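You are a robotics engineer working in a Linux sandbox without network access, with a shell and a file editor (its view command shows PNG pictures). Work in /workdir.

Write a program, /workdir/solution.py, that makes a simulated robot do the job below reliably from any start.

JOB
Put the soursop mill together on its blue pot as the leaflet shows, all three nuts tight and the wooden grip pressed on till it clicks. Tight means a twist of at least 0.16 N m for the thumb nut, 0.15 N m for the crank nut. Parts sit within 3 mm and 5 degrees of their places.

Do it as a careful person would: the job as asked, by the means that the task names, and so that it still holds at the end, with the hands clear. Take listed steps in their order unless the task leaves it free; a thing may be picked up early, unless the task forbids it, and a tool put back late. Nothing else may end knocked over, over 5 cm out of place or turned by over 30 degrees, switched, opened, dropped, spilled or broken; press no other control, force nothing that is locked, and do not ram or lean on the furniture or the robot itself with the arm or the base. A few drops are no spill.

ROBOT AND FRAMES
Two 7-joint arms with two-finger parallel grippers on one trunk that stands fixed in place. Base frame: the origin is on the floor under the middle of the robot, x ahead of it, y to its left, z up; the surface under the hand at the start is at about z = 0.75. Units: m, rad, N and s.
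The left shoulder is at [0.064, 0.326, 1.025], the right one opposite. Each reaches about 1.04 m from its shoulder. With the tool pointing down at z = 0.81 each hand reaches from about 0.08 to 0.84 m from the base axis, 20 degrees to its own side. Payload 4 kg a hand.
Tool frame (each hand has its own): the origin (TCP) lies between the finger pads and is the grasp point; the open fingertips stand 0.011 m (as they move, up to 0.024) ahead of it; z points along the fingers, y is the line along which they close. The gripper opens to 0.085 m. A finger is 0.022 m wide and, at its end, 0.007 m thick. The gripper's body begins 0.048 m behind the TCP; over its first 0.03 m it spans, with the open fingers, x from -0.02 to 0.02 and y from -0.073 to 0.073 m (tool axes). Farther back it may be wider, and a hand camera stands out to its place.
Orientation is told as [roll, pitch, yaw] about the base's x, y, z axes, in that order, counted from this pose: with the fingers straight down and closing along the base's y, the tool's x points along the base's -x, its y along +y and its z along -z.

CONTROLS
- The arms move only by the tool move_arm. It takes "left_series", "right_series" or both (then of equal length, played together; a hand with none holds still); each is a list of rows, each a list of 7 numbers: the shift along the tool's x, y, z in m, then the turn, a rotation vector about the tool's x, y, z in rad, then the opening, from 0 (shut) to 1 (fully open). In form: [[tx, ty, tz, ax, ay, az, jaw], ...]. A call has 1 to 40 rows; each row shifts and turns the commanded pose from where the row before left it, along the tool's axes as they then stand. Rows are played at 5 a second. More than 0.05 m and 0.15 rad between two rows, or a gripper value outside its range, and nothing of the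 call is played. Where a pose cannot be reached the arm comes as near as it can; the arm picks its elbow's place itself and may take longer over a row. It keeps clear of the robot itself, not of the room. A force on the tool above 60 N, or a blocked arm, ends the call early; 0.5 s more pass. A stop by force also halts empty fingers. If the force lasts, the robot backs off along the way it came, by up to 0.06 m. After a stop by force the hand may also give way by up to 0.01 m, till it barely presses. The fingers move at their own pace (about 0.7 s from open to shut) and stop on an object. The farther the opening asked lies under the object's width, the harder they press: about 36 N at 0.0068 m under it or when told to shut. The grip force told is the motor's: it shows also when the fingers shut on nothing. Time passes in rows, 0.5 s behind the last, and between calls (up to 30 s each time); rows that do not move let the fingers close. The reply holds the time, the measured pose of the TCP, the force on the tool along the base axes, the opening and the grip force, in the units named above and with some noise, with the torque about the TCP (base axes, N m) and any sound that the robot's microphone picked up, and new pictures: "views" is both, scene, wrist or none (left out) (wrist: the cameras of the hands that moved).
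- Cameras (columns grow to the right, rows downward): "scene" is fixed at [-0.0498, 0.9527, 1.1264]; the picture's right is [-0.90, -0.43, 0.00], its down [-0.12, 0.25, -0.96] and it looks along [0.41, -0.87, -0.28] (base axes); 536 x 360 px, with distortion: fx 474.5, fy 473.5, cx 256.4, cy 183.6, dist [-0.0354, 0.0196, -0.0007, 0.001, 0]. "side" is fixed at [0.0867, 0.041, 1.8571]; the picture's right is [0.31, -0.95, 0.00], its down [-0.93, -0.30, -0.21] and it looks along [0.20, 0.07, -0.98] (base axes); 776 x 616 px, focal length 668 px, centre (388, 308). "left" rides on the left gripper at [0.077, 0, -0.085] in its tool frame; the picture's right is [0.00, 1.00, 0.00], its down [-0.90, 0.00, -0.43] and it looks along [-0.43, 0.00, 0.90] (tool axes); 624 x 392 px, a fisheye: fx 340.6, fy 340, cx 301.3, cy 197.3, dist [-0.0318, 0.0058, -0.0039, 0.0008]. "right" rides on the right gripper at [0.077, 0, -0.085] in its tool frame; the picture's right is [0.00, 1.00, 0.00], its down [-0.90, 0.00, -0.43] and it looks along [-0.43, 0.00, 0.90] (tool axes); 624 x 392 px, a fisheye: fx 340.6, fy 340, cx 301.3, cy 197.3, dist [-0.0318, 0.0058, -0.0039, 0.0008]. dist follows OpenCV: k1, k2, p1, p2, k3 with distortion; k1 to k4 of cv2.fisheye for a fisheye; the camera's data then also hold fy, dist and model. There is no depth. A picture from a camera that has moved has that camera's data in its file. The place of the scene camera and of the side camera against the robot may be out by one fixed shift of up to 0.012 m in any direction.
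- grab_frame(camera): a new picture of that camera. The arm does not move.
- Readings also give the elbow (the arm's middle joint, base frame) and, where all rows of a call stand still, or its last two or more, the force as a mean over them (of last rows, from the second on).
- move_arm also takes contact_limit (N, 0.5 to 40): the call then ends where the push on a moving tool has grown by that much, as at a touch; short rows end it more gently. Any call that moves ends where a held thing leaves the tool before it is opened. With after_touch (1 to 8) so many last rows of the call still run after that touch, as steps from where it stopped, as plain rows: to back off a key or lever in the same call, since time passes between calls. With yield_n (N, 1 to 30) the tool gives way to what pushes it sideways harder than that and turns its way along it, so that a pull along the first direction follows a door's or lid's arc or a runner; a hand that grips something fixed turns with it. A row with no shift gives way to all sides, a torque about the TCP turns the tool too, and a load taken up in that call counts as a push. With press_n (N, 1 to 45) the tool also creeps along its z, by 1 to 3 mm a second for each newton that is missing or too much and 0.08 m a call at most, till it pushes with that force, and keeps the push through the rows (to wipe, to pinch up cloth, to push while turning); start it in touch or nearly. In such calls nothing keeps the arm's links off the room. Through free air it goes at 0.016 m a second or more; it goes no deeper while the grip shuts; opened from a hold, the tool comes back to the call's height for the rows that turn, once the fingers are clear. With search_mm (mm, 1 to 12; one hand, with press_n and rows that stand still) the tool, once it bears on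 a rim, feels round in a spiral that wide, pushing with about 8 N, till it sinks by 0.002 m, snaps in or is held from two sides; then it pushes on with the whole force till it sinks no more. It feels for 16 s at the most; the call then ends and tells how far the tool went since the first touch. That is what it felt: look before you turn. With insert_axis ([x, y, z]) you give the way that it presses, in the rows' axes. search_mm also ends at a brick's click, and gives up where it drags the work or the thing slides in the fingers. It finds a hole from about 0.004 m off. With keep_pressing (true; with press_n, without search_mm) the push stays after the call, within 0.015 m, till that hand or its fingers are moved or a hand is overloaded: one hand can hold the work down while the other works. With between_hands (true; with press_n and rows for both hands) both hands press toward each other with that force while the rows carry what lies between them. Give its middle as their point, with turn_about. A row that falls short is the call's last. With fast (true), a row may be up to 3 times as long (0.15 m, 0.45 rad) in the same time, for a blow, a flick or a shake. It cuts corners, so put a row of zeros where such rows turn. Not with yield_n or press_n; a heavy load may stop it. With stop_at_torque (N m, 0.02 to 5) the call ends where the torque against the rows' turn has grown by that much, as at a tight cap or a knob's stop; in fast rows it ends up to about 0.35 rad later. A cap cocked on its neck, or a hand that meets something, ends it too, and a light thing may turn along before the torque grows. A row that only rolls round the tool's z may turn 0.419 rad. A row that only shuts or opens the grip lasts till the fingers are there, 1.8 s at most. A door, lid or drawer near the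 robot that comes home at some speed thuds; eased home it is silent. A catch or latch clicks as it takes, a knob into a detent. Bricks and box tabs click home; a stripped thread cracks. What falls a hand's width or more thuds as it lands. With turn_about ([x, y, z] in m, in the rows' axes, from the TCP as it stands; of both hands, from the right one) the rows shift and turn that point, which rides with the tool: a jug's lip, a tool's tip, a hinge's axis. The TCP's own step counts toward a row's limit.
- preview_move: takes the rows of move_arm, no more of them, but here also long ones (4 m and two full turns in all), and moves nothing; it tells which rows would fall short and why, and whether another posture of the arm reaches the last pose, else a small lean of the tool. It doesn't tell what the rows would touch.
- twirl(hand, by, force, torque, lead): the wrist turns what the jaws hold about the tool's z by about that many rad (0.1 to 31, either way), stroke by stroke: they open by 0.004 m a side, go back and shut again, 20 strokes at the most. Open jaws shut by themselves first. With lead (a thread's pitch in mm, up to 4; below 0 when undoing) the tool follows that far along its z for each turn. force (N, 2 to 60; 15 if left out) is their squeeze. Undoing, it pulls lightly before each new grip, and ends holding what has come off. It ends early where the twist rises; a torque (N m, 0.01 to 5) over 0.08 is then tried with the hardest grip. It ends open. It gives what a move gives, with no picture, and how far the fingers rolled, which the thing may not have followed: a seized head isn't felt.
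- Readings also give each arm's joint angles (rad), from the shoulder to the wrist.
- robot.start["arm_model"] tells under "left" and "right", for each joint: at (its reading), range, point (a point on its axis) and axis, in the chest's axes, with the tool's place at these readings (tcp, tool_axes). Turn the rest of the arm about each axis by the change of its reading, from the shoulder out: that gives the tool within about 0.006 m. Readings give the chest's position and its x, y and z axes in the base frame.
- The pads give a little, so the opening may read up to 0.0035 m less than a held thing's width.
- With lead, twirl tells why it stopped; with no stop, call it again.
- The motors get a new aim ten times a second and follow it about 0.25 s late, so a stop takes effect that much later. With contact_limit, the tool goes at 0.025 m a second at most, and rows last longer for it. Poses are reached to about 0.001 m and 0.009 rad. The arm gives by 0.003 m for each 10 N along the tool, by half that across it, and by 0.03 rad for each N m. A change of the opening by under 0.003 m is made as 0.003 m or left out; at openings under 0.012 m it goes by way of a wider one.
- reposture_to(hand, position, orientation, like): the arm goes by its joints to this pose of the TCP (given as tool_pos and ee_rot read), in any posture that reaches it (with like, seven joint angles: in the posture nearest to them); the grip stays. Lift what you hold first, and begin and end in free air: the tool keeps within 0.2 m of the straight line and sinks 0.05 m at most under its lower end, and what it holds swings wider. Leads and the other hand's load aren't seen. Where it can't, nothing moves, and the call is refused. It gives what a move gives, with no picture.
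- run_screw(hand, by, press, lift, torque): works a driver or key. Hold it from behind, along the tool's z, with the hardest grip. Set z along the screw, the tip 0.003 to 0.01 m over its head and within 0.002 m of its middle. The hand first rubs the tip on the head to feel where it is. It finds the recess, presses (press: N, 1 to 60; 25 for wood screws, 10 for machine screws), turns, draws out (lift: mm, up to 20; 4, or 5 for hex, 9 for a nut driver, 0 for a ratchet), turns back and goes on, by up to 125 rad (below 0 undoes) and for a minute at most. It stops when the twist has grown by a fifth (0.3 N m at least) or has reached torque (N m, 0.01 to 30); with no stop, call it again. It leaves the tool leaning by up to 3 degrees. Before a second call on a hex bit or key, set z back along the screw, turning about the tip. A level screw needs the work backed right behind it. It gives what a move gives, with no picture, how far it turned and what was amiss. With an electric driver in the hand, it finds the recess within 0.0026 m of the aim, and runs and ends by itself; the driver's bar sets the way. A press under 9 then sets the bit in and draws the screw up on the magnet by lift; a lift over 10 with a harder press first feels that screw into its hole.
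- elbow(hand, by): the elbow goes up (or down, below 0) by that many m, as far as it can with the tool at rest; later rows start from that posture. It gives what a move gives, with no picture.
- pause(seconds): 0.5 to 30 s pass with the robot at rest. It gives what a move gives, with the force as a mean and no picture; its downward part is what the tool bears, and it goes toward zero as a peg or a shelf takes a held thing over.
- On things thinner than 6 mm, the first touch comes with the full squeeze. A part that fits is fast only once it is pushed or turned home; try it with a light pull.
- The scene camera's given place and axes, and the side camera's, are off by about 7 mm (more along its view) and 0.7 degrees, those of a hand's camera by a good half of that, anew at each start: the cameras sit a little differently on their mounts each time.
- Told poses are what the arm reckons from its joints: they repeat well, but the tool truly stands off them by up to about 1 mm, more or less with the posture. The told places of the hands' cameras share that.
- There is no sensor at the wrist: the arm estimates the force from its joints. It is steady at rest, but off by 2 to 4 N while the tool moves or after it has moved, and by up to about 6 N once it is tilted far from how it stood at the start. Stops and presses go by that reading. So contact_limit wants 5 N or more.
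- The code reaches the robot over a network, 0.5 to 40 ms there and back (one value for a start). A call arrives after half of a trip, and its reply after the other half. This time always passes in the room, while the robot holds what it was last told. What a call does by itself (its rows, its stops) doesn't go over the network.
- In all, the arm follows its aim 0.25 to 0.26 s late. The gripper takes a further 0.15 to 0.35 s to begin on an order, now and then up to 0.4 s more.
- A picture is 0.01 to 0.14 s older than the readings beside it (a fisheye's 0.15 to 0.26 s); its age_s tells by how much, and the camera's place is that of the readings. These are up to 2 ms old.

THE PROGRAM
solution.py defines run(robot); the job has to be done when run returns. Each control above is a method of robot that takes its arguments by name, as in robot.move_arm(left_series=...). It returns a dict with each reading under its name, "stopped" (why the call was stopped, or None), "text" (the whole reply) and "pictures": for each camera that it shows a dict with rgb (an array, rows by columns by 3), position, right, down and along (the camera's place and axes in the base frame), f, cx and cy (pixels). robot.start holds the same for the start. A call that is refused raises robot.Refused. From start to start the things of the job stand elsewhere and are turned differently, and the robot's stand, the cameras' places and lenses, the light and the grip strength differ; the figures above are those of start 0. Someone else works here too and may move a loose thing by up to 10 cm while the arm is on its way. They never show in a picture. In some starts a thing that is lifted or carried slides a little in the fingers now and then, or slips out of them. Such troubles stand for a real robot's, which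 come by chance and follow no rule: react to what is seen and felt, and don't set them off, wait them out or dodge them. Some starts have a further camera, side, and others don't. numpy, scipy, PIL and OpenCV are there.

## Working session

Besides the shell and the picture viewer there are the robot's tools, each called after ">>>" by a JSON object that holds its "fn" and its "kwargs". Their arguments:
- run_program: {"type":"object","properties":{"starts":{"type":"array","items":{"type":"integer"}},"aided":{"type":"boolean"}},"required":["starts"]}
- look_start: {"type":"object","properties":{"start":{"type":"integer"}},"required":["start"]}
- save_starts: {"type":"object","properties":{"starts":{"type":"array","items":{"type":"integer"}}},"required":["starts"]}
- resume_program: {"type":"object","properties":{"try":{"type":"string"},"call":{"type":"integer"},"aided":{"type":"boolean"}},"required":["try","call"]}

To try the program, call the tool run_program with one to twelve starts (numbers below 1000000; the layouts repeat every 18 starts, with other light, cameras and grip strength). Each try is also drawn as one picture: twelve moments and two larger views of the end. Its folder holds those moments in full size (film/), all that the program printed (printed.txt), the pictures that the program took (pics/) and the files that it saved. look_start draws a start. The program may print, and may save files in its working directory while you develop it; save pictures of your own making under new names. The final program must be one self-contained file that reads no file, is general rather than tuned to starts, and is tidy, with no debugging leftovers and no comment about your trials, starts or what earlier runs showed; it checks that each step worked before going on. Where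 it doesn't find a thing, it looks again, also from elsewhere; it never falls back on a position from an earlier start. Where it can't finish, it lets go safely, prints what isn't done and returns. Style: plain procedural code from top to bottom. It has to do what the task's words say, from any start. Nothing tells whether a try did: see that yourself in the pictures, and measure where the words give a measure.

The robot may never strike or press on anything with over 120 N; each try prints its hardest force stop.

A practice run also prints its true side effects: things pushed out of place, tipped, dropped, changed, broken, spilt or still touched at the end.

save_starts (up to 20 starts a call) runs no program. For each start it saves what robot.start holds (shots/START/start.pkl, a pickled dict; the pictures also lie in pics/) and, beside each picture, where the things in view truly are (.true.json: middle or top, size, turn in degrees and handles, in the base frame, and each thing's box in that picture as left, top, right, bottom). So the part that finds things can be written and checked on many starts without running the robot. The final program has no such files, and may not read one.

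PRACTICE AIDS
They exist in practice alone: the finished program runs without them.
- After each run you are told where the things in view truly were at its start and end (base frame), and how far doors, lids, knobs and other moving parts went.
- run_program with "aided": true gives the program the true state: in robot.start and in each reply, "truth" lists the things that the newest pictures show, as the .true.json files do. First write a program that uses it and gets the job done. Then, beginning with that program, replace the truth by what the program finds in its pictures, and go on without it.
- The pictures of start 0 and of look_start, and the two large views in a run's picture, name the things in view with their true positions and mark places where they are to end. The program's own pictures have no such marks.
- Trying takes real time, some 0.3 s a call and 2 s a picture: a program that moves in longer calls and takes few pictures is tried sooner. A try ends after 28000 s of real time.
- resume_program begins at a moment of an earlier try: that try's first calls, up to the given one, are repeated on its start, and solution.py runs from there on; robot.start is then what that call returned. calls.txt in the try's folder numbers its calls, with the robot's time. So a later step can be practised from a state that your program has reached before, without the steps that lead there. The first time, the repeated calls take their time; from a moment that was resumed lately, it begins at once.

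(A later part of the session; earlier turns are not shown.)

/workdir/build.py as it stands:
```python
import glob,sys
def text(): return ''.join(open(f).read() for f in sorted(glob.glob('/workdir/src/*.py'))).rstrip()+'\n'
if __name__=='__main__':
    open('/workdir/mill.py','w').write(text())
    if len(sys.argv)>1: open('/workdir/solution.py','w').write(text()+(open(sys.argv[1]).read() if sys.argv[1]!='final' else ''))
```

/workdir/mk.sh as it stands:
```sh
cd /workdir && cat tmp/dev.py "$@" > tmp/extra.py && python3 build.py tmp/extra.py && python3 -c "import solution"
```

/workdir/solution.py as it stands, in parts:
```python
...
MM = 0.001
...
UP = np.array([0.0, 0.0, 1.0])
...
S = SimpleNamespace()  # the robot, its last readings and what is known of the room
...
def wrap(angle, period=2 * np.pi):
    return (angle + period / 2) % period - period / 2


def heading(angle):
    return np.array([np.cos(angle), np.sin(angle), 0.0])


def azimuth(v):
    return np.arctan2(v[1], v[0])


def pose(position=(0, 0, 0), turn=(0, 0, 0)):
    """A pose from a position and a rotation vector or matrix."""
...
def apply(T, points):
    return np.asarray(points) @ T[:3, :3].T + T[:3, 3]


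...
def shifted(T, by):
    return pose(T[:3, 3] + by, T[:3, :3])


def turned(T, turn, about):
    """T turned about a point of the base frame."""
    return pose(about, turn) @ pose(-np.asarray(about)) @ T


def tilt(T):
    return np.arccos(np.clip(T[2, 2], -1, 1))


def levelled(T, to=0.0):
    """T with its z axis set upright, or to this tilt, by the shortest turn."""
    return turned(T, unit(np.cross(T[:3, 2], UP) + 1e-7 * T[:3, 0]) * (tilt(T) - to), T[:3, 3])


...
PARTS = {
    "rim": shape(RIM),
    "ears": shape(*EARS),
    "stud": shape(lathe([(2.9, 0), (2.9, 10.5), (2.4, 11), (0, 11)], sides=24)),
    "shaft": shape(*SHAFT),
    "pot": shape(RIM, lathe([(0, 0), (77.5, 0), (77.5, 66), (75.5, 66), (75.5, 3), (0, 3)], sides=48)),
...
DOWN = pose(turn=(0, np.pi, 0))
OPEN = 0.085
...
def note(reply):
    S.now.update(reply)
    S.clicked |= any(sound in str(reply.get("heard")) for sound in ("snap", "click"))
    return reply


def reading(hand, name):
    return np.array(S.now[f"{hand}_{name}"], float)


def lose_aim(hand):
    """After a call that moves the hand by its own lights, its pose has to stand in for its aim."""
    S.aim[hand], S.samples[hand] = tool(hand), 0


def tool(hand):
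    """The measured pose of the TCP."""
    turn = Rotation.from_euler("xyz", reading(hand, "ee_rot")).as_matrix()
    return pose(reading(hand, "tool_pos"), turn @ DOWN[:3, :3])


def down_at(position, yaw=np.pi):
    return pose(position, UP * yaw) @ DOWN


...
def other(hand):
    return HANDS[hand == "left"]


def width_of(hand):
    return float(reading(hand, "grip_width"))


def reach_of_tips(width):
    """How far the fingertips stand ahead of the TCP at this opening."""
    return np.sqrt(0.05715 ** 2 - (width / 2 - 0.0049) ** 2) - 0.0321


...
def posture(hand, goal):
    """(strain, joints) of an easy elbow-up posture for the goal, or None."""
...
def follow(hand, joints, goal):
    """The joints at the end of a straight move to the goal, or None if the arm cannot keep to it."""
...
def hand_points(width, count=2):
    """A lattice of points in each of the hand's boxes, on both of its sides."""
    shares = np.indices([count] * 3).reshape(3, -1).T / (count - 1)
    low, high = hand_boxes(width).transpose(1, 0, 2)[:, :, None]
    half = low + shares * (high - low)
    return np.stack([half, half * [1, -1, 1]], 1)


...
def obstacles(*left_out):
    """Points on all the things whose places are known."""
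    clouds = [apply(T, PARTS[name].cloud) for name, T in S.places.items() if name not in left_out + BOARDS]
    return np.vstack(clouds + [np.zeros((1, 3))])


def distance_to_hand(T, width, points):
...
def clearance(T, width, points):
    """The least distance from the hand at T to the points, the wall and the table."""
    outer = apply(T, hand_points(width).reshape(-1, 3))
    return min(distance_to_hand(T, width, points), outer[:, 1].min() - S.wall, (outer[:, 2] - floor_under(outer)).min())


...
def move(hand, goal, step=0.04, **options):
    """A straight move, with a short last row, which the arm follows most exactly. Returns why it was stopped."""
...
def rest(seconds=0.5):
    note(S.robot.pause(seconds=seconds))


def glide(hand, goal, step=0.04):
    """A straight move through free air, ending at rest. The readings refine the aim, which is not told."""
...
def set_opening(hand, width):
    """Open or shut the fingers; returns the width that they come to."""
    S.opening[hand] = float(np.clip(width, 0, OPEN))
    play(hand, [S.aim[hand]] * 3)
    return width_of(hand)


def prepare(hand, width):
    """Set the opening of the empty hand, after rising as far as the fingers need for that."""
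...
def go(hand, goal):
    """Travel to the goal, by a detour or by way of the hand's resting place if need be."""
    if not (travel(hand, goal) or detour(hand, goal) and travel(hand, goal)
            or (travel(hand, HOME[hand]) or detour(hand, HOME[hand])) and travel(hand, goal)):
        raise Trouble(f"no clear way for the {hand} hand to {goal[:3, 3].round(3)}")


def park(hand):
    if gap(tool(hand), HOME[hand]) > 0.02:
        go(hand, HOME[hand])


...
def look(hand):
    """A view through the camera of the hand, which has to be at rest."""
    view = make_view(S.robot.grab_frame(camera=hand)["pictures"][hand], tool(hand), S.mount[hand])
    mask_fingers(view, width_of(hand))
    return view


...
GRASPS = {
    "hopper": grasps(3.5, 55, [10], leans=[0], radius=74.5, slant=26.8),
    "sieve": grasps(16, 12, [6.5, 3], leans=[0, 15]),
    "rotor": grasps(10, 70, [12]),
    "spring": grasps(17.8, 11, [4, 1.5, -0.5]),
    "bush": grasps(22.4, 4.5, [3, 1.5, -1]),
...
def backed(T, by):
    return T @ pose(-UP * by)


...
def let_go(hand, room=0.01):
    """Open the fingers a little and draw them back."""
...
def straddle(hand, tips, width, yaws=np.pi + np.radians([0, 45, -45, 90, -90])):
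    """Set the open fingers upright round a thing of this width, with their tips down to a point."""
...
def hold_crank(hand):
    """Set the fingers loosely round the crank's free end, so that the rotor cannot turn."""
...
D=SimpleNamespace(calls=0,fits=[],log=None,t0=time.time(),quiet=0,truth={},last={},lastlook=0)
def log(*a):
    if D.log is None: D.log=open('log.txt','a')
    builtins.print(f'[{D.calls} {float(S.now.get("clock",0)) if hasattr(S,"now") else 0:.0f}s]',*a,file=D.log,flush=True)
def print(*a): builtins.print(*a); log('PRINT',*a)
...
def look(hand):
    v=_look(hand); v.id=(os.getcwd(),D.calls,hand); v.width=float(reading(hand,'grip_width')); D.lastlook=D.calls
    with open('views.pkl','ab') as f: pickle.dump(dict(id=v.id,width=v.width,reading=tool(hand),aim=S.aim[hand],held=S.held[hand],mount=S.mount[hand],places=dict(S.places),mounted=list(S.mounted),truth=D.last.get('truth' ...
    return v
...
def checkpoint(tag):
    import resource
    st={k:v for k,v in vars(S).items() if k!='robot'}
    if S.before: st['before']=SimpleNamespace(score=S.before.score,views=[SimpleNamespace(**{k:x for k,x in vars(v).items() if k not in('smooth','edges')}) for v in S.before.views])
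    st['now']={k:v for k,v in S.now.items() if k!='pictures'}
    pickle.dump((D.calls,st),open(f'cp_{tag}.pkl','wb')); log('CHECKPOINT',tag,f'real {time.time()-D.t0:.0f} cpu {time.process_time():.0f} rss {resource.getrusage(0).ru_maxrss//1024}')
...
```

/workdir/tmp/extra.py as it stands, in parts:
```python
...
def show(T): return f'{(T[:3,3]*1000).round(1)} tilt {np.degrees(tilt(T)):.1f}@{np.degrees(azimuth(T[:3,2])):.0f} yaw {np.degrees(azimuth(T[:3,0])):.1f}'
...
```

```bash
cd /workdir && cat > tmp/x8.py <<'E'
import itertools
START=int(os.getcwd().split('start')[-1]) if 'start' in os.getcwd() else 0
VARIANT={58:1,59:1,60:1,61:1,62:2,63:2,64:3,65:3,66:4,67:4}.get(START,1)
def state(tag,h):
    look(h); t={x['name']:x for x in D.truth}
    g=lambda n:t.get(n,{'yaw':np.nan,'tilt':np.nan,'centre':[0,0,0]})
    r,a,n,hp=g('red paddle rotor'),g('crank arm'),g('crank nut'),g('mill hopper')
    D.off=wrap(a['yaw']-r['yaw'],90)
    x=(n['yaw']-r['yaw'])%360
    if tag=='start': D.x0=x; D.rolled=0
    turned_=D.x0-x; turned_+=360*np.round((np.degrees(D.rolled)-turned_)/360)
    log('STATE',tag,f"| N{turned_-2160:+.0f} off {D.off:.0f} hop {hp['yaw']:.0f} rotor {r['yaw']:.0f}/t{r['tilt']} crank {a['yaw']:.0f}/t{a['tilt']}/z{a['centre'][2]*1000:.0f} nut z{n['centre'][2]*1000:.0f} F",reading(other(h),'wrist_force').round(1))
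def tw(hand,**k):
    reply=note(S.robot.twirl(hand=hand,lead=1.0,**k)); lose_aim(hand); S.opening[hand]=width_of(hand); D.rolled+=reply['fingers rolled']
    glide(hand,down_at([*tool(hand)[:2,3],D.height-min(D.rolled/(2*np.pi),6.2)*MM],azimuth(-tool(hand)[:3,0])))
    state(f"by{k['by']} tq{k['torque']} rolled {np.degrees(reply['fingers rolled']):.0f} {'STOP' if reply['stopped'] else ''}",hand); return reply['stopped']
def run_down(hand):
    D.height=tool(hand)[2,3]; state('start',hand)
    for by in (3,15,15): tw(hand,by=by,torque=0.1)
def probe(hand,tqs):
    for tq in tqs: tw(hand,by=6 if tq<=0.1 else 3,torque=tq,**({'force':40} if tq>0.1 else {}))
def paddle_pose(rotor,r,phi,lean,width,flip):
    a=np.radians(phi); z=0.0036+0.0218*((phi%180)+np.degrees(0.011/r))/108.7
    P=rotor@pose([r*np.cos(a),r*np.sin(a),z],UP*a)@pose(turn=(0,np.radians(lean),0))@pose(turn=UP*flip*np.pi/2)@DOWN
    return P@pose([0,np.sign(P[:3,1]@(rotor[:3,:3]@heading(a)))*(width/2+0.0035),-reach_of_tips(width)])
def hold_paddle(hand):
    rotor=levelled(S.places['rotor']); prepare(hand,OPEN)
    sweep=np.vstack([apply(down_at(rotor[:3,3]+UP*(0.0967+reach_of_tips(0.0286)),y),hand_points(0.044,4).reshape(-1,3)) for y in np.radians(range(0,360,10))])
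    pts=np.r_[obstacles('rotor'),apply(rotor,PARTS['shaft'].cloud)]; res=[]
    for r,phi,lean,flip in itertools.product((0.034,0.038),(220,230,240,250),(25,28,31),(1,-1)):
        T=paddle_pose(rotor,r,phi,lean,OPEN,flip)
        c=min(min(clearance(backed(T,b),OPEN,pts) for b in (0,0.02,0.04)),distance_to_hand(T,OPEN,sweep))
        p=c>0.002 and posture(hand,backed(T,0.08))
        if p and follow(hand,p[1],T) is not None: res.append((c-0.003*p[0],(r,phi,lean,flip),T))
    c,what,T=max(res,key=lambda x:x[0]); log('STATE paddle',round(c*1000,1),what)
    go(hand,backed(T,0.08)); glide(hand,shifted(backed(T,0.004),UP*0.003),0.015)
    move(hand,shifted(T,-UP*0.007),0.001,contact_limit=6); rest()
    log('STATE touch',((tool(hand)[:3,3]-T[:3,3])*1000).round(1),reading(hand,'wrist_force'))
def leave_paddle(hand):
    move(hand,shifted(S.aim[hand],UP*0.004)); glide(hand,backed(S.aim[hand],0.08),0.015)
def regrip():
    set_opening('left',0.03); rest(1); set_opening('left',0); rest(); state('regripped','right')
def pitch(deg):
    c=levelled(S.places['crank']); move('left',turned(S.aim['left'],c[:3,1]*np.radians(deg),c[:3,3]),0.002); rest()
_tighten=tighten
def tighten(hand,name,seat):
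    if name!='crank nut':
        if VARIANT==4 and 'first' in name: D.before=D.truth
        return _tighten(hand,name,seat)
    w=GRASPS[name][0].width; nut=apply(S.places[name],UP*0.005)
    load=S.held[hand]
    if VARIANT==1 or (load and (np.linalg.norm(load.pose[:2, 3]) > 0.0015 or tilt(load.pose) < np.pi - 0.04)): let_go(hand)
    if VARIANT==1:
        park('right'); hold_paddle('right'); straddle('left',nut,w); checkpoint('held')
        run_down('left'); checkpoint('near'); probe('left',(0.06,0.1,0.15,0.2,0.28,0.28)); checkpoint('tight')
        let_go('left'); park('left'); leave_paddle('right'); state('freed','right')
    else:
        if not S.held[hand]: straddle(hand,nut,w)
        S.held[hand]=None; hold_crank('left'); set_opening('left',0)
        pitch((6.5 if VARIANT==2 else 0.5)-np.degrees(tilt(S.places['crank'])))
        run_down('right'); checkpoint('near'); probe('right',(0.1,0.2,0.28))
        set_opening('left',0.03); pitch(-5 if VARIANT==2 else 0); regrip(); probe('right',(0.15,0.28)); checkpoint('tight')
        let_go('right'); glide('right',shifted(S.aim['right'],UP*0.05)); hold_paddle('right'); state('paddle held','right')
        for i in range(4):
            if not abs(D.off)>1: break
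            move('left',turned(S.aim['left'],-UP*np.radians(D.off),S.places['crank'][:3,3]),0.001); rest(); state('centred','right')
        let_go('left',0.016); state('left off','right'); straddle('left',nut-UP*0.006,w); D.height=tool('left')[2,3]+0.006
        probe('left',(0.1,0.2,0.28))
        let_go('left'); park('left'); leave_paddle('right'); state('freed','right')
    S.fast.append(name)
class Done(Exception): pass
if VARIANT==4:
    _adv=advance
    def advance(name):
        if name in ('spring','bush'): return True
        if name=='crank': raise Done()
        return _adv(name)
    def stand_up(name): return True
_run2=run
def run(robot):
    try: _run2(robot)
    except Done: pass
E
sh mk.sh tmp/x8.py && cat > tmp/p9.py <<'E'
import sys; sys.path.insert(0,'/workdir/tmp'); sys.path.insert(0,'/workdir')
import pickle,glob,solution
from solution import *
class Got(Exception): pass
def _go(h,T): raise Got(T)
solution.prepare=lambda *a:None; solution.go=_go; solution.log=lambda *a:__import__('builtins').print(*a)
for run_ in ('019_start45','019_start49','019_start50','019_start51','019_start52','019_start57'):
    vars(S).update(pickle.load(open(sorted(glob.glob(f'/workdir/runs/{run_}/cp_*_crank_nut.pkl'))[0],'rb'))[1])
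    try: hold_paddle('right')
    except Got as g: pass
    except ValueError: __import__('builtins').print(run_,'none')
E
python3 tmp/p9.py
```

```text
STATE paddle 5.4 (0.034, 250, 28, -1)
STATE paddle 5.7 (0.034, 250, 28, -1)
019_start50 none
STATE paddle 5.9 (0.034, 250, 28, -1)
STATE paddle 2.3 (0.038, 230, 28, -1)
STATE paddle 5.7 (0.034, 250, 28, -1)
```

```bash
cd /workdir && sed -i 's/(220,230,240,250)/(40,50,60,70,220,230,240,250)/' tmp/x8.py && sh mk.sh tmp/x8.py && python3 tmp/p9.py
```

```text
STATE paddle 5.5 (0.038, 70, 28, 1)
STATE paddle 5.7 (0.034, 250, 28, -1)
019_start50 none
STATE paddle 5.9 (0.034, 250, 28, -1)
STATE paddle 5.1 (0.038, 60, 25, 1)
STATE paddle 5.9 (0.038, 70, 28, 1)
```

```bash
cd /workdir && cat > tmp/p10.py <<'E'
exec(open('/workdir/tmp/p9.py').read().split('for run_')[0])
import builtins,itertools
vars(S).update(pickle.load(open(sorted(glob.glob(f'/workdir/runs/019_start50/cp_*_crank_nut.pkl'))[0],'rb'))[1])
for n in ('hopper','bar','rotor','crank'): builtins.print(n,show(S.places[n]))
rotor=levelled(S.places['rotor']); pts=np.r_[obstacles('rotor'),apply(rotor,PARTS['shaft'].cloud)]
for phi in (40,50,60,70,220,230,240,250):
    T=paddle_pose(rotor,0.034,phi,28,OPEN,1); builtins.print(phi,round(clearance(T,OPEN,pts)*1000,1),[n for n in S.places if distance_to_hand(T,OPEN,apply(S.places[n],PARTS[n].cloud))<0.003],[bool(posture('right',backed(paddle_pose(rotor,0.034,phi,28,OPEN,f),b))) for f in (1,-1) for b in (0,0.04,0.08)])
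E
python3 tmp/p10.py
```

```text
hopper [495.9  54.7 799.9] tilt 0.1@171 yaw 145.1
bar [496.4  54.8 865.2] tilt 0.0@-83 yaw 145.2
rotor [496.5  54.3 809.1] tilt 1.1@61 yaw 75.2
crank [497.3  55.4 889.6] tilt 5.8@79 yaw 75.2
40 0.0 ['hopper', 'rotor', 'bar', 'first thumb nut', 'crank'] [True, True, True, True, True, True]
50 0.0 ['hopper', 'rotor', 'bar', 'first thumb nut', 'crank'] [True, True, True, True, True, True]
60 0.0 ['hopper', 'rotor', 'bar', 'first thumb nut'] [True, True, True, True, True, True]
70 0.0 ['hopper', 'rotor', 'bar', 'first thumb nut'] [True, True, True, True, True, True]
220 0.0 ['hopper', 'rotor', 'bar', 'second thumb nut'] [True, True, True, True, True, True]
230 0.0 ['hopper', 'rotor', 'bar', 'second thumb nut'] [True, True, True, True, True, True]
240 0.0 ['hopper', 'rotor', 'bar', 'second thumb nut'] [True, True, True, True, True, True]
250 0.0 ['hopper', 'rotor', 'bar', 'second thumb nut'] [True, True, True, True, True, True]
```

>>> {"fn": "run_program", "kwargs": {"starts": [58,59,60,61,62,63,64,65,66,67], "aided": true}}

```text
start 58: the program ran to its end; ended at 524 s after 319 calls; force stops 0; side effects: none; picture: runs/034_start58/film.png
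truly, at the start (base frame, m): enamel catch pot middle [0.49, 0.031, 0.785], turned 93.0 degrees; mill hopper middle [0.506, 0.289, 0.799], turned 6.0 degrees; sieve disc middle [0.307, 0.255, 0.768], turned -22.0 degrees; red paddle rotor middle [0.481, -0.295, 0.809], turned 12.0 degrees; coil spring middle [0.578, -0.252, 0.769], turned -89.0 degrees; brass bush middle [0.309, -0.404, 0.76], turned -16.0 degrees; bridge bar middle [0.314, -0.263, 0.771], turned -88.0 degrees; crank arm middle [0.56, -0.123, 0.773], turned -77.0 degrees; thumb nut middle [0.394, 0.482, 0.761], turned -18.0 degrees; thumb nut middle [0.31, 0.42, 0.766], turned 168.0 degrees; crank nut middle [0.449, -0.131, 0.767], turned 39.0 degrees; wooden crank grip middle [0.27, -0.159, 0.771], turned 86.0 degrees; soursop mill parts board middle [0.424, -0.259, 0.764], turned -88.0 degrees; soursop mill parts board middle [0.424, 0.339, 0.754], turned -90.0 degrees; soursop mill leaflet middle [0.744, 0.065, 0.883], turned -88.0 degrees
truly, at the end (base frame, m): enamel catch pot middle [0.492, 0.031, 0.785], turned 93.0 degrees; mill hopper middle [0.485, 0.042, 0.848], turned -99.0 degrees; sieve disc middle [0.307, 0.255, 0.768], turned -22.0 degrees; red paddle rotor middle [0.479, -0.282, 0.808], turned 12.0 degrees; coil spring middle [0.578, -0.252, 0.769], turned -89.0 degrees; brass bush middle [0.309, -0.404, 0.76], turned -16.0 degrees; bridge bar middle [0.325, -0.259, 0.771], turned -78.0 degrees; crank arm middle [0.56, -0.123, 0.773], turned -77.0 degrees; thumb nut middle [0.394, 0.482, 0.761], turned -18.0 degrees; thumb nut middle [0.31, 0.42, 0.766], turned 168.0 degrees; crank nut middle [0.449, -0.131, 0.767], turned 39.0 degrees; wooden crank grip middle [0.608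, -0.356, 0.771], turned -30.0 degrees; soursop mill parts board middle [0.424, -0.259, 0.764], turned -88.0 degrees; soursop mill parts board middle [0.424, 0.339, 0.754], turned -90.0 degrees
Trouble: the hopper slipped out of the fingers.
Trouble: the mill was not found.
Trouble: the mill was not found.
Trouble: the mill was not found.
Trouble: the mill was not found.
Trouble: the mill was not found.
Trouble: the mill was not found.
Trouble: the mill was not found.
Not done: hopper, sieve, rotor, spring, bush, bar, first thumb nut, second thumb nut, crank, crank nut, grip.

start 59: the program ran to its end; ended at 2667 s after 1355 calls; force stops 0; side effects: none; picture: runs/034_start59/film.png
truly, at the start (base frame, m): enamel catch pot middle [0.539, 0.138, 0.785], turned -27.0 degrees; mill hopper middle [0.563, 0.524, 0.799], turned 80.0 degrees; sieve disc middle [0.348, 0.403, 0.768], turned 23.0 degrees; red paddle rotor middle [0.61, -0.327, 0.801], turned 159.0 degrees; coil spring middle [0.594, -0.162, 0.769], turned -53.0 degrees; brass bush middle [0.552, -0.205, 0.763], turned -79.0 degrees; bridge bar middle [0.357, -0.17, 0.771], turned -88.0 degrees; crank arm middle [0.428, -0.103, 0.776], turned -8.0 degrees; thumb nut middle [0.424, 0.573, 0.766], turned 2.0 degrees; thumb nut middle [0.556, 0.346, 0.766], turned -111.0 degrees; crank nut middle [0.538, -0.019, 0.762], turned -177.0 degrees; wooden crank grip middle [0.546, -0.102, 0.771], turned -73.0 degrees; soursop mill parts board middle [0.467, -0.166, 0.764], turned -88.0 degrees; soursop mill parts board middle [0.489, 0.472, 0.754], turned -92.0 degrees; soursop mill leaflet middle [0.787, 0.114, 0.883], turned -90.0 degrees
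truly, at the end (base frame, m): enamel catch pot middle [0.523, 0.122, 0.785], turned -31.0 degrees; mill hopper middle [0.522, 0.121, 0.841], turned 68.0 degrees; sieve disc middle [0.521, 0.122, 0.814], turned 16.0 degrees; red paddle rotor middle [0.521, 0.122, 0.861], turned -31.0 degrees; coil spring middle [0.52, 0.122, 0.845], turned 3.0 degrees; brass bush middle [0.521, 0.122, 0.861], turned 26.0 degrees; bridge bar middle [0.522, 0.122, 0.869], turned 68.0 degrees; crank arm middle [0.498, 0.135, 0.905], turned 149.0 degrees; thumb nut middle [0.488, 0.038, 0.88], turned -22.0 degrees; thumb nut middle [0.556, 0.204, 0.88], turned -139.0 degrees; crank nut middle [0.521, 0.122, 0.911], turned 100.0 degrees; wooden crank grip middle [0.532, 0.086, 0.828], turned -73.0 degrees; soursop mill parts board middle [0.489, 0.472, 0.754], turned -92.0 degrees
Trouble: the sieve is no longer where it was.
Trouble: the second thumb nut slipped out of the fingers.
Trouble: the grip was not found.
Trouble: the grip was not found.
Trouble: the grip was not found.
Trouble: the grip was not found.
Trouble: the grip was not found.
Trouble: the grip was not found.
Trouble: the grip was not found.
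Not done: grip.

start 60: the program ran to its end; ended at 2290 s after 1134 calls; force stops 0; side effects: none; picture: runs/034_start60/film.png
truly, at the start (base frame, m): enamel catch pot middle [0.529, 0.101, 0.785], turned -33.0 degrees; mill hopper middle [0.531, 0.421, 0.799], turned 77.0 degrees; sieve disc middle [0.36, 0.342, 0.768], turned -88.0 degrees; red paddle rotor middle [0.627, -0.307, 0.809], turned 85.0 degrees; coil spring middle [0.649, -0.227, 0.758], turned 91.0 degrees; brass bush middle [0.63, -0.069, 0.755], turned 4.0 degrees; bridge bar middle [0.363, -0.24, 0.771], turned -87.0 degrees; crank arm middle [0.466, -0.357, 0.773], turned 0.0 degrees; thumb nut middle [0.366, 0.532, 0.766], turned -167.0 degrees; thumb nut middle [0.342, 0.48, 0.766], turned 71.0 degrees; crank nut middle [0.422, -0.07, 0.759], turned -83.0 degrees; wooden crank grip middle [0.579, -0.15, 0.771], turned 37.0 degrees; soursop mill parts board middle [0.473, -0.235, 0.764], turned -87.0 degrees; soursop mill parts board middle [0.453, 0.406, 0.754], turned -88.0 degrees; soursop mill leaflet middle [0.793, 0.135, 0.883], turned -87.0 degrees
truly, at the end (base frame, m): enamel catch pot middle [0.528, 0.103, 0.785], turned -39.0 degrees; mill hopper middle [0.527, 0.102, 0.841], turned 67.0 degrees; sieve disc middle [0.526, 0.102, 0.814], turned -101.0 degrees; red paddle rotor middle [0.526, 0.101, 0.861], turned 179.0 degrees; coil spring middle [0.526, 0.102, 0.845], turned 140.0 degrees; brass bush middle [0.526, 0.102, 0.861], turned 70.0 degrees; bridge bar middle [0.527, 0.102, 0.869], turned 67.0 degrees; crank arm middle [0.498, 0.102, 0.905], turned 178.0 degrees; thumb nut middle [0.492, 0.019, 0.88], turned 167.0 degrees; thumb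 nut middle [0.562, 0.185, 0.88], turned 50.0 degrees; crank nut middle [0.526, 0.102, 0.911], turned -45.0 degrees; wooden crank grip middle [0.526, 0.157, 0.849], turned -43.0 degrees; soursop mill parts board middle [0.453, 0.406, 0.754], turned -88.0 degrees; soursop mill parts board middle [0.473, -0.235, 0.764], turned -87.0 degrees
Trouble: the grip was not found.
Trouble: the grip was not found.
Trouble: the grip was not found.
Trouble: the grip was not found.
Trouble: the grip was not found.
Trouble: the grip was not found.
Trouble: the grip was not found.
Not done: grip.

start 61: the program ran to its end; ended at 2728 s after 1394 calls; force stops 0; side effects: none; picture: runs/034_start61/film.png
truly, at the start (base frame, m): enamel catch pot middle [0.604, -0.033, 0.785], turned 157.0 degrees; mill hopper middle [0.674, 0.348, 0.799], turned 53.0 degrees; sieve disc middle [0.448, 0.152, 0.768], turned -160.0 degrees; red paddle rotor middle [0.697, -0.42, 0.808], turned 69.0 degrees; coil spring middle [0.483, -0.432, 0.769], turned -4.0 degrees; brass bush middle [0.589, -0.496, 0.763], turned 125.0 degrees; bridge bar middle [0.461, -0.344, 0.771], turned -101.0 degrees; crank arm middle [0.403, -0.352, 0.77], turned 96.0 degrees; thumb nut middle [0.46, 0.327, 0.766], turned -80.0 degrees; thumb nut middle [0.502, 0.326, 0.766], turned -13.0 degrees; crank nut middle [0.517, -0.363, 0.767], turned -11.0 degrees; wooden crank grip middle [0.693, -0.333, 0.771], turned -129.0 degrees; soursop mill parts board middle [0.57, -0.364, 0.764], turned -101.0 degrees; soursop mill parts board middle [0.586, 0.253, 0.754], turned -80.0 degrees; soursop mill leaflet middle [0.88, -0.037, 0.883], turned -89.0 degrees
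truly, at the end (base frame, m): enamel catch pot middle [0.602, -0.035, 0.785], turned 156.0 degrees; mill hopper middle [0.602, -0.036, 0.841], turned -118.0 degrees; sieve disc middle [0.601, -0.036, 0.814], turned -172.0 degrees; red paddle rotor middle [0.601, -0.036, 0.861], turned 170.0 degrees; coil spring middle [0.601, -0.036, 0.845], turned 95.0 degrees; brass bush middle [0.601, -0.037, 0.861], turned -142.0 degrees; bridge bar middle [0.602, -0.036, 0.869], turned -118.0 degrees; crank arm middle [0.574, -0.032, 0.905], turned 169.0 degrees; thumb nut middle [0.559, -0.115, 0.88], turned -91.0 degrees; thumb nut middle [0.645, 0.043, 0.88], turned -7.0 degrees; crank nut middle [0.601, -0.036, 0.911], turned 6.0 degrees; wooden crank grip middle [0.6, 0.019, 0.85], turned 134.0 degrees; soursop mill parts board middle [0.57, -0.364, 0.764], turned -101.0 degrees
Trouble: the pot and the boards were not made out.
Trouble: the first thumb nut slipped out of the fingers.
Trouble: the grip was not found.
Trouble: the grip was not found.
Trouble: the grip was not found.
Trouble: the grip was not found.
Trouble: the grip was not found.
Trouble: the grip was not found.
Trouble: the grip was not found.
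Not done: grip.

start 62: the program ran to its end; ended at 1378 s after 862 calls; force stops 0; side effects: none; picture: runs/034_start62/film.png
truly, at the start (base frame, m): enamel catch pot middle [0.557, 0.14, 0.785], turned 15.0 degrees; mill hopper middle [0.581, 0.379, 0.799], turned 90.0 degrees; sieve disc middle [0.332, 0.252, 0.765], turned 135.0 degrees; red paddle rotor middle [0.608, -0.38, 0.8], turned -3.0 degrees; coil spring middle [0.407, -0.069, 0.761], turned -178.0 degrees; brass bush middle [0.486, -0.319, 0.763], turned -109.0 degrees; bridge bar middle [0.367, -0.235, 0.771], turned -86.0 degrees; crank arm middle [0.46, -0.279, 0.768], turned 23.0 degrees; thumb nut middle [0.353, 0.477, 0.762], turned 96.0 degrees; thumb nut middle [0.438, 0.513, 0.766], turned 21.0 degrees; crank nut middle [0.587, -0.109, 0.767], turned 179.0 degrees; wooden crank grip middle [0.619, -0.229, 0.771], turned 36.0 degrees; soursop mill parts board middle [0.476, -0.228, 0.764], turned -86.0 degrees; soursop mill parts board middle [0.51, 0.407, 0.754], turned -95.0 degrees; soursop mill leaflet middle [0.802, 0.001, 0.883], turned -91.0 degrees
truly, at the end (base frame, m): enamel catch pot middle [0.557, 0.14, 0.785], turned 15.0 degrees; mill hopper middle [0.558, 0.14, 0.841], turned 82.0 degrees; sieve disc middle [0.558, 0.14, 0.814], turned 134.0 degrees; red paddle rotor middle [0.558, 0.14, 0.861], turned 90.0 degrees; coil spring middle [0.558, 0.139, 0.845], turned 179.0 degrees; brass bush middle [0.558, 0.14, 0.861], turned -133.0 degrees; bridge bar middle [0.559, 0.141, 0.869], turned 81.0 degrees; crank arm middle [0.46, -0.279, 0.768], turned 23.0 degrees; thumb nut middle [0.393, 0.469, 0.766], turned 80.0 degrees; thumb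 nut middle [0.476, 0.507, 0.766], turned 21.0 degrees; crank nut middle [0.587, -0.109, 0.767], turned 179.0 degrees; wooden crank grip middle [0.583, -0.2, 0.779], turned -2.0 degrees; soursop mill parts board middle [0.476, -0.228, 0.764], turned -86.0 degrees; soursop mill parts board middle [0.51, 0.407, 0.754], turned -95.0 degrees
Trouble: the rotor slipped out of the fingers.
Trouble: no clear way for the right hand to [0.56 0.14 0.96].
Trouble: no clear way for the right hand to [0.56 0.14 0.96].
Trouble: the first thumb nut slipped out of the fingers.
Trouble: there is no way to take the first thumb nut.
Trouble: there is no way to take the first thumb nut.
Trouble: there is no way to take the first thumb nut.
Trouble: there is no way to take the first thumb nut.
Trouble: there is no way to take the first thumb nut.
Trouble: there is no way to take the first thumb nut.
Trouble: there is no way to take the first thumb nut.
Not done: first thumb nut, second thumb nut, crank, crank nut, grip.

start 63: the program ran to its end; ended at 2768 s after 1427 calls; force stops 0; side effects: none; picture: runs/034_start63/film.png
truly, at the start (base frame, m): enamel catch pot middle [0.379, 0.042, 0.785], turned 157.0 degrees; mill hopper middle [0.568, 0.404, 0.799], turned -16.0 degrees; sieve disc middle [0.319, 0.271, 0.768], turned -16.0 degrees; red paddle rotor middle [0.418, -0.432, 0.801], turned -28.0 degrees; coil spring middle [0.574, -0.152, 0.769], turned 140.0 degrees; brass bush middle [0.362, -0.402, 0.759], turned 180.0 degrees; bridge bar middle [0.315, -0.251, 0.771], turned -98.0 degrees; crank arm middle [0.44, -0.125, 0.772], turned 56.0 degrees; thumb nut middle [0.302, 0.381, 0.766], turned 62.0 degrees; thumb nut middle [0.36, 0.48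, 0.761], turned 31.0 degrees; crank nut middle [0.55, -0.259, 0.767], turned -41.0 degrees; wooden crank grip middle [0.424, -0.266, 0.771], turned -156.0 degrees; soursop mill parts board middle [0.424, -0.266, 0.764], turned -98.0 degrees; soursop mill parts board middle [0.444, 0.335, 0.754], turned -90.0 degrees; soursop mill leaflet middle [0.751, 0.006, 0.883], turned -95.0 degrees
truly, at the end (base frame, m): enamel catch pot middle [0.377, 0.055, 0.785], turned 152.0 degrees; mill hopper middle [0.378, 0.056, 0.841], turned 50.0 degrees; sieve disc middle [0.378, 0.056, 0.814], turned -31.0 degrees; red paddle rotor middle [0.379, 0.056, 0.861], turned 173.0 degrees; coil spring middle [0.378, 0.055, 0.845], turned 52.0 degrees; brass bush middle [0.379, 0.055, 0.861], turned 43.0 degrees; bridge bar middle [0.378, 0.056, 0.869], turned -129.0 degrees; crank arm middle [0.407, 0.056, 0.905], turned 0.0 degrees; thumb nut middle [0.435, 0.125, 0.88], turned 37.0 degrees; thumb nut middle [0.32, -0.014, 0.88], turned -133.0 degrees; crank nut middle [0.379, 0.056, 0.911], turned -112.0 degrees; wooden crank grip middle [0.42, 0.094, 0.893], turned -41.0 degrees; soursop mill parts board middle [0.424, -0.266, 0.764], turned -98.0 degrees; soursop mill parts board middle [0.444, 0.335, 0.754], turned -90.0 degrees
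Trouble: the hopper slipped out of the fingers.
Trouble: the hopper has slid in the fingers.
Trouble: the rotor has slid in the fingers.
Trouble: the grip was not found.
Trouble: the grip was not found.
Trouble: the grip was not found.
Trouble: the grip was not found.
Trouble: the grip was not found.
Trouble: the grip was not found.
Trouble: the grip was not found.
Not done: grip.

start 64: the program ran to its end; ended at 2454 s after 1222 calls; force stops 0; side effects: none; picture: runs/034_start64/film.png
truly, at the start (base frame, m): enamel catch pot middle [0.444, 0.064, 0.785], turned -85.0 degrees; mill hopper middle [0.506, 0.327, 0.799], turned -95.0 degrees; sieve disc middle [0.266, 0.304, 0.768], turned 92.0 degrees; red paddle rotor middle [0.615, -0.285, 0.801], turned 75.0 degrees; coil spring middle [0.482, -0.372, 0.758], turned -178.0 degrees; brass bush middle [0.272, -0.069, 0.755], turned 5.0 degrees; bridge bar middle [0.315, -0.221, 0.771], turned -88.0 degrees; crank arm middle [0.391, -0.147, 0.783], turned 90.0 degrees; thumb nut middle [0.371, 0.492, 0.766], turned -21.0 degrees; thumb nut middle [0.372, 0.347, 0.766], turned -168.0 degrees; crank nut middle [0.44, -0.342, 0.767], turned -8.0 degrees; wooden crank grip middle [0.542, -0.119, 0.771], turned 77.0 degrees; soursop mill parts board middle [0.425, -0.217, 0.764], turned -88.0 degrees; soursop mill parts board middle [0.42, 0.392, 0.754], turned -100.0 degrees; soursop mill leaflet middle [0.743, 0.007, 0.883], turned -90.0 degrees
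truly, at the end (base frame, m): enamel catch pot middle [0.449, 0.071, 0.785], turned -85.0 degrees; mill hopper middle [0.449, 0.072, 0.841], turned -114.0 degrees; sieve disc middle [0.448, 0.071, 0.814], turned 85.0 degrees; red paddle rotor middle [0.449, 0.072, 0.861], turned 6.0 degrees; coil spring middle [0.449, 0.071, 0.845], turned 177.0 degrees; brass bush middle [0.449, 0.071, 0.861], turned -68.0 degrees; bridge bar middle [0.448, 0.072, 0.869], turned 66.0 degrees; crank arm middle [0.476, 0.082, 0.904], turned 20.0 degrees; thumb nut middle [0.485, 0.154, 0.88], turned -38.0 degrees; thumb nut middle [0.412, -0.01, 0.88], turned 175.0 degrees; crank nut middle [0.45, 0.073, 0.911], turned 59.0 degrees; wooden crank grip middle [0.47, 0.052, 0.82], turned 13.0 degrees; soursop mill parts board middle [0.42, 0.392, 0.754], turned -100.0 degrees; soursop mill parts board middle [0.425, -0.217, 0.764], turned -88.0 degrees
Trouble: the grip was not found.
Trouble: the grip was not found.
Trouble: the grip was not found.
Trouble: the grip was not found.
Trouble: the grip was not found.
Trouble: the grip was not found.
Trouble: the grip was not found.
Not done: grip.

start 65: the program ran to its end; ended at 2489 s after 1228 calls; force stops 0; side effects: none; picture: runs/034_start65/film.png
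truly, at the start (base frame, m): enamel catch pot middle [0.458, 0.059, 0.785], turned -71.0 degrees; mill hopper middle [0.55, 0.39, 0.799], turned -102.0 degrees; sieve disc middle [0.383, 0.291, 0.768], turned -88.0 degrees; red paddle rotor middle [0.59, -0.398, 0.808], turned 4.0 degrees; coil spring middle [0.419, -0.12, 0.761], turned 46.0 degrees; brass bush middle [0.467, -0.272, 0.763], turned -137.0 degrees; bridge bar middle [0.398, -0.278, 0.771], turned -88.0 degrees; crank arm middle [0.338, -0.201, 0.768], turned -91.0 degrees; thumb nut middle [0.401, 0.477, 0.766], turned 169.0 degrees; thumb nut middle [0.64, 0.22, 0.761], turned -111.0 degrees; crank nut middle [0.63, -0.283, 0.767], turned 107.0 degrees; wooden crank grip middle [0.481, -0.204, 0.771], turned -115.0 degrees; soursop mill parts board middle [0.508, -0.274, 0.764], turned -88.0 degrees; soursop mill parts board middle [0.475, 0.354, 0.754], turned -88.0 degrees; soursop mill leaflet middle [0.773, 0.107, 0.883], turned -91.0 degrees
truly, at the end (base frame, m): enamel catch pot middle [0.453, 0.051, 0.785], turned -73.0 degrees; mill hopper middle [0.452, 0.051, 0.841], turned -122.0 degrees; sieve disc middle [0.453, 0.052, 0.814], turned -111.0 degrees; red paddle rotor middle [0.452, 0.052, 0.861], turned 143.0 degrees; coil spring middle [0.452, 0.052, 0.845], turned -173.0 degrees; brass bush middle [0.452, 0.052, 0.861], turned -21.0 degrees; bridge bar middle [0.453, 0.051, 0.869], turned 59.0 degrees; crank arm middle [0.426, 0.063, 0.904], turned 156.0 degrees; thumb nut middle [0.499, 0.127, 0.88], turned 137.0 degrees; thumb nut middle [0.405, -0.026, 0.88], turned 115.0 degrees; crank nut middle [0.452, 0.052, 0.911], turned -25.0 degrees; wooden crank grip middle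 [0.487, 0.098, 0.893], turned -171.0 degrees; soursop mill parts board middle [0.508, -0.274, 0.764], turned -88.0 degrees; soursop mill parts board middle [0.475, 0.354, 0.754], turned -88.0 degrees
Trouble: the grip was not found.
Trouble: the grip was not found.
Trouble: the grip was not found.
Trouble: the grip was not found.
Trouble: the grip was not found.
Trouble: the grip was not found.
Trouble: the grip was not found.
Not done: grip.

start 66: the program ran to its end; ended at 1099 s after 440 calls; force stops 0; side effects: none; picture: runs/034_start66/film.png
truly, at the start (base frame, m): enamel catch pot middle [0.397, 0.047, 0.785], turned 156.0 degrees; mill hopper middle [0.516, 0.377, 0.799], turned -73.0 degrees; sieve disc middle [0.302, 0.259, 0.768], turned 43.0 degrees; red paddle rotor middle [0.44, -0.382, 0.805], turned -107.0 degrees; coil spring middle [0.441, -0.272, 0.769], turned 135.0 degrees; brass bush middle [0.27, -0.175, 0.763], turned -67.0 degrees; bridge bar middle [0.318, -0.253, 0.771], turned -85.0 degrees; crank arm middle [0.42, -0.168, 0.773], turned 101.0 degrees; thumb nut middle [0.316, 0.475, 0.766], turned 16.0 degrees; thumb nut middle [0.337, 0.421, 0.766], turned -145.0 degrees; crank nut middle [0.277, -0.11, 0.762], turned 56.0 degrees; wooden crank grip middle [0.539, -0.274, 0.771], turned 128.0 degrees; soursop mill parts board middle [0.428, -0.243, 0.764], turned -85.0 degrees; soursop mill parts board middle [0.439, 0.35, 0.754], turned -88.0 degrees; soursop mill leaflet middle [0.736, 0.021, 0.883], turned -88.0 degrees
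truly, at the end (base frame, m): enamel catch pot middle [0.369, 0.069, 0.785], turned 139.0 degrees; mill hopper middle [0.369, 0.07, 0.841], turned -155.0 degrees; sieve disc middle [0.369, 0.07, 0.814], turned 8.0 degrees; red paddle rotor middle [0.369, 0.07, 0.861], turned -149.0 degrees; coil spring middle [0.441, -0.271, 0.769], turned 135.0 degrees; brass bush middle [0.27, -0.175, 0.763], turned -67.0 degrees; bridge bar middle [0.369, 0.069, 0.869], turned 25.0 degrees; crank arm middle [0.42, -0.168, 0.773], turned 101.0 degrees; thumb nut middle [0.288, 0.031, 0.88], turned -3.0 degrees; thumb nut middle [0.451, 0.108, 0.88], turned 164.0 degrees; crank nut middle [0.277, -0.11, 0.762], turned 56.0 degrees; wooden crank grip middle [0.539, -0.274, 0.771], turned 128.0 degrees; soursop mill parts board middle [0.428, -0.243, 0.764], turned -85.0 degrees; soursop mill parts board middle [0.439, 0.35, 0.754], turned -88.0 degrees

start 67: the program ran to its end; ended at 1152 s after 460 calls; force stops 0; side effects: none; picture: runs/034_start67/film.png
truly, at the start (base frame, m): enamel catch pot middle [0.405, 0.134, 0.785], turned -16.0 degrees; mill hopper middle [0.531, 0.505, 0.799], turned 175.0 degrees; sieve disc middle [0.353, 0.37, 0.768], turned -87.0 degrees; red paddle rotor middle [0.489, -0.228, 0.809], turned 5.0 degrees; coil spring middle [0.465, -0.356, 0.761], turned 50.0 degrees; brass bush middle [0.532, -0.101, 0.763], turned -175.0 degrees; bridge bar middle [0.321, -0.191, 0.771], turned -87.0 degrees; crank arm middle [0.572, -0.046, 0.773], turned 63.0 degrees; thumb nut middle [0.299, 0.456, 0.766], turned 77.0 degrees; thumb nut middle [0.376, 0.529, 0.766], turned -162.0 degrees; crank nut middle [0.557,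 -0.148, 0.767], turned -178.0 degrees; wooden crank grip middle [0.371, -0.177, 0.771], turned -66.0 degrees; soursop mill parts board middle [0.446, 0.434, 0.754], turned -87.0 degrees; soursop mill parts board middle [0.431, -0.185, 0.764], turned -87.0 degrees; soursop mill leaflet middle [0.72, 0.091, 0.883], turned -90.0 degrees
truly, at the end (base frame, m): enamel catch pot middle [0.406, 0.134, 0.785], turned -16.0 degrees; mill hopper middle [0.406, 0.133, 0.841], turned -113.0 degrees; sieve disc middle [0.407, 0.133, 0.814], turned -104.0 degrees; red paddle rotor middle [0.407, 0.133, 0.861], turned -110.0 degrees; coil spring middle [0.465, -0.356, 0.761], turned 50.0 degrees; brass bush middle [0.532, -0.101, 0.763], turned -175.0 degrees; bridge bar middle [0.407, 0.133, 0.869], turned 67.0 degrees; crank arm middle [0.572, -0.046, 0.773], turned 63.0 degrees; thumb nut middle [0.441, 0.216, 0.88], turned 62.0 degrees; thumb nut middle [0.372, 0.05, 0.88], turned -180.0 degrees; crank nut middle [0.557, -0.148, 0.767], turned -178.0 degrees; wooden crank grip middle [0.376, -0.174, 0.771], turned 12.0 degrees; soursop mill parts board middle [0.431, -0.185, 0.764], turned -87.0 degrees; soursop mill leaflet middle [0.72, 0.091, 0.883], turned -90.0 degrees; soursop mill parts board middle [0.446, 0.434, 0.754], turned -87.0 degrees
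```

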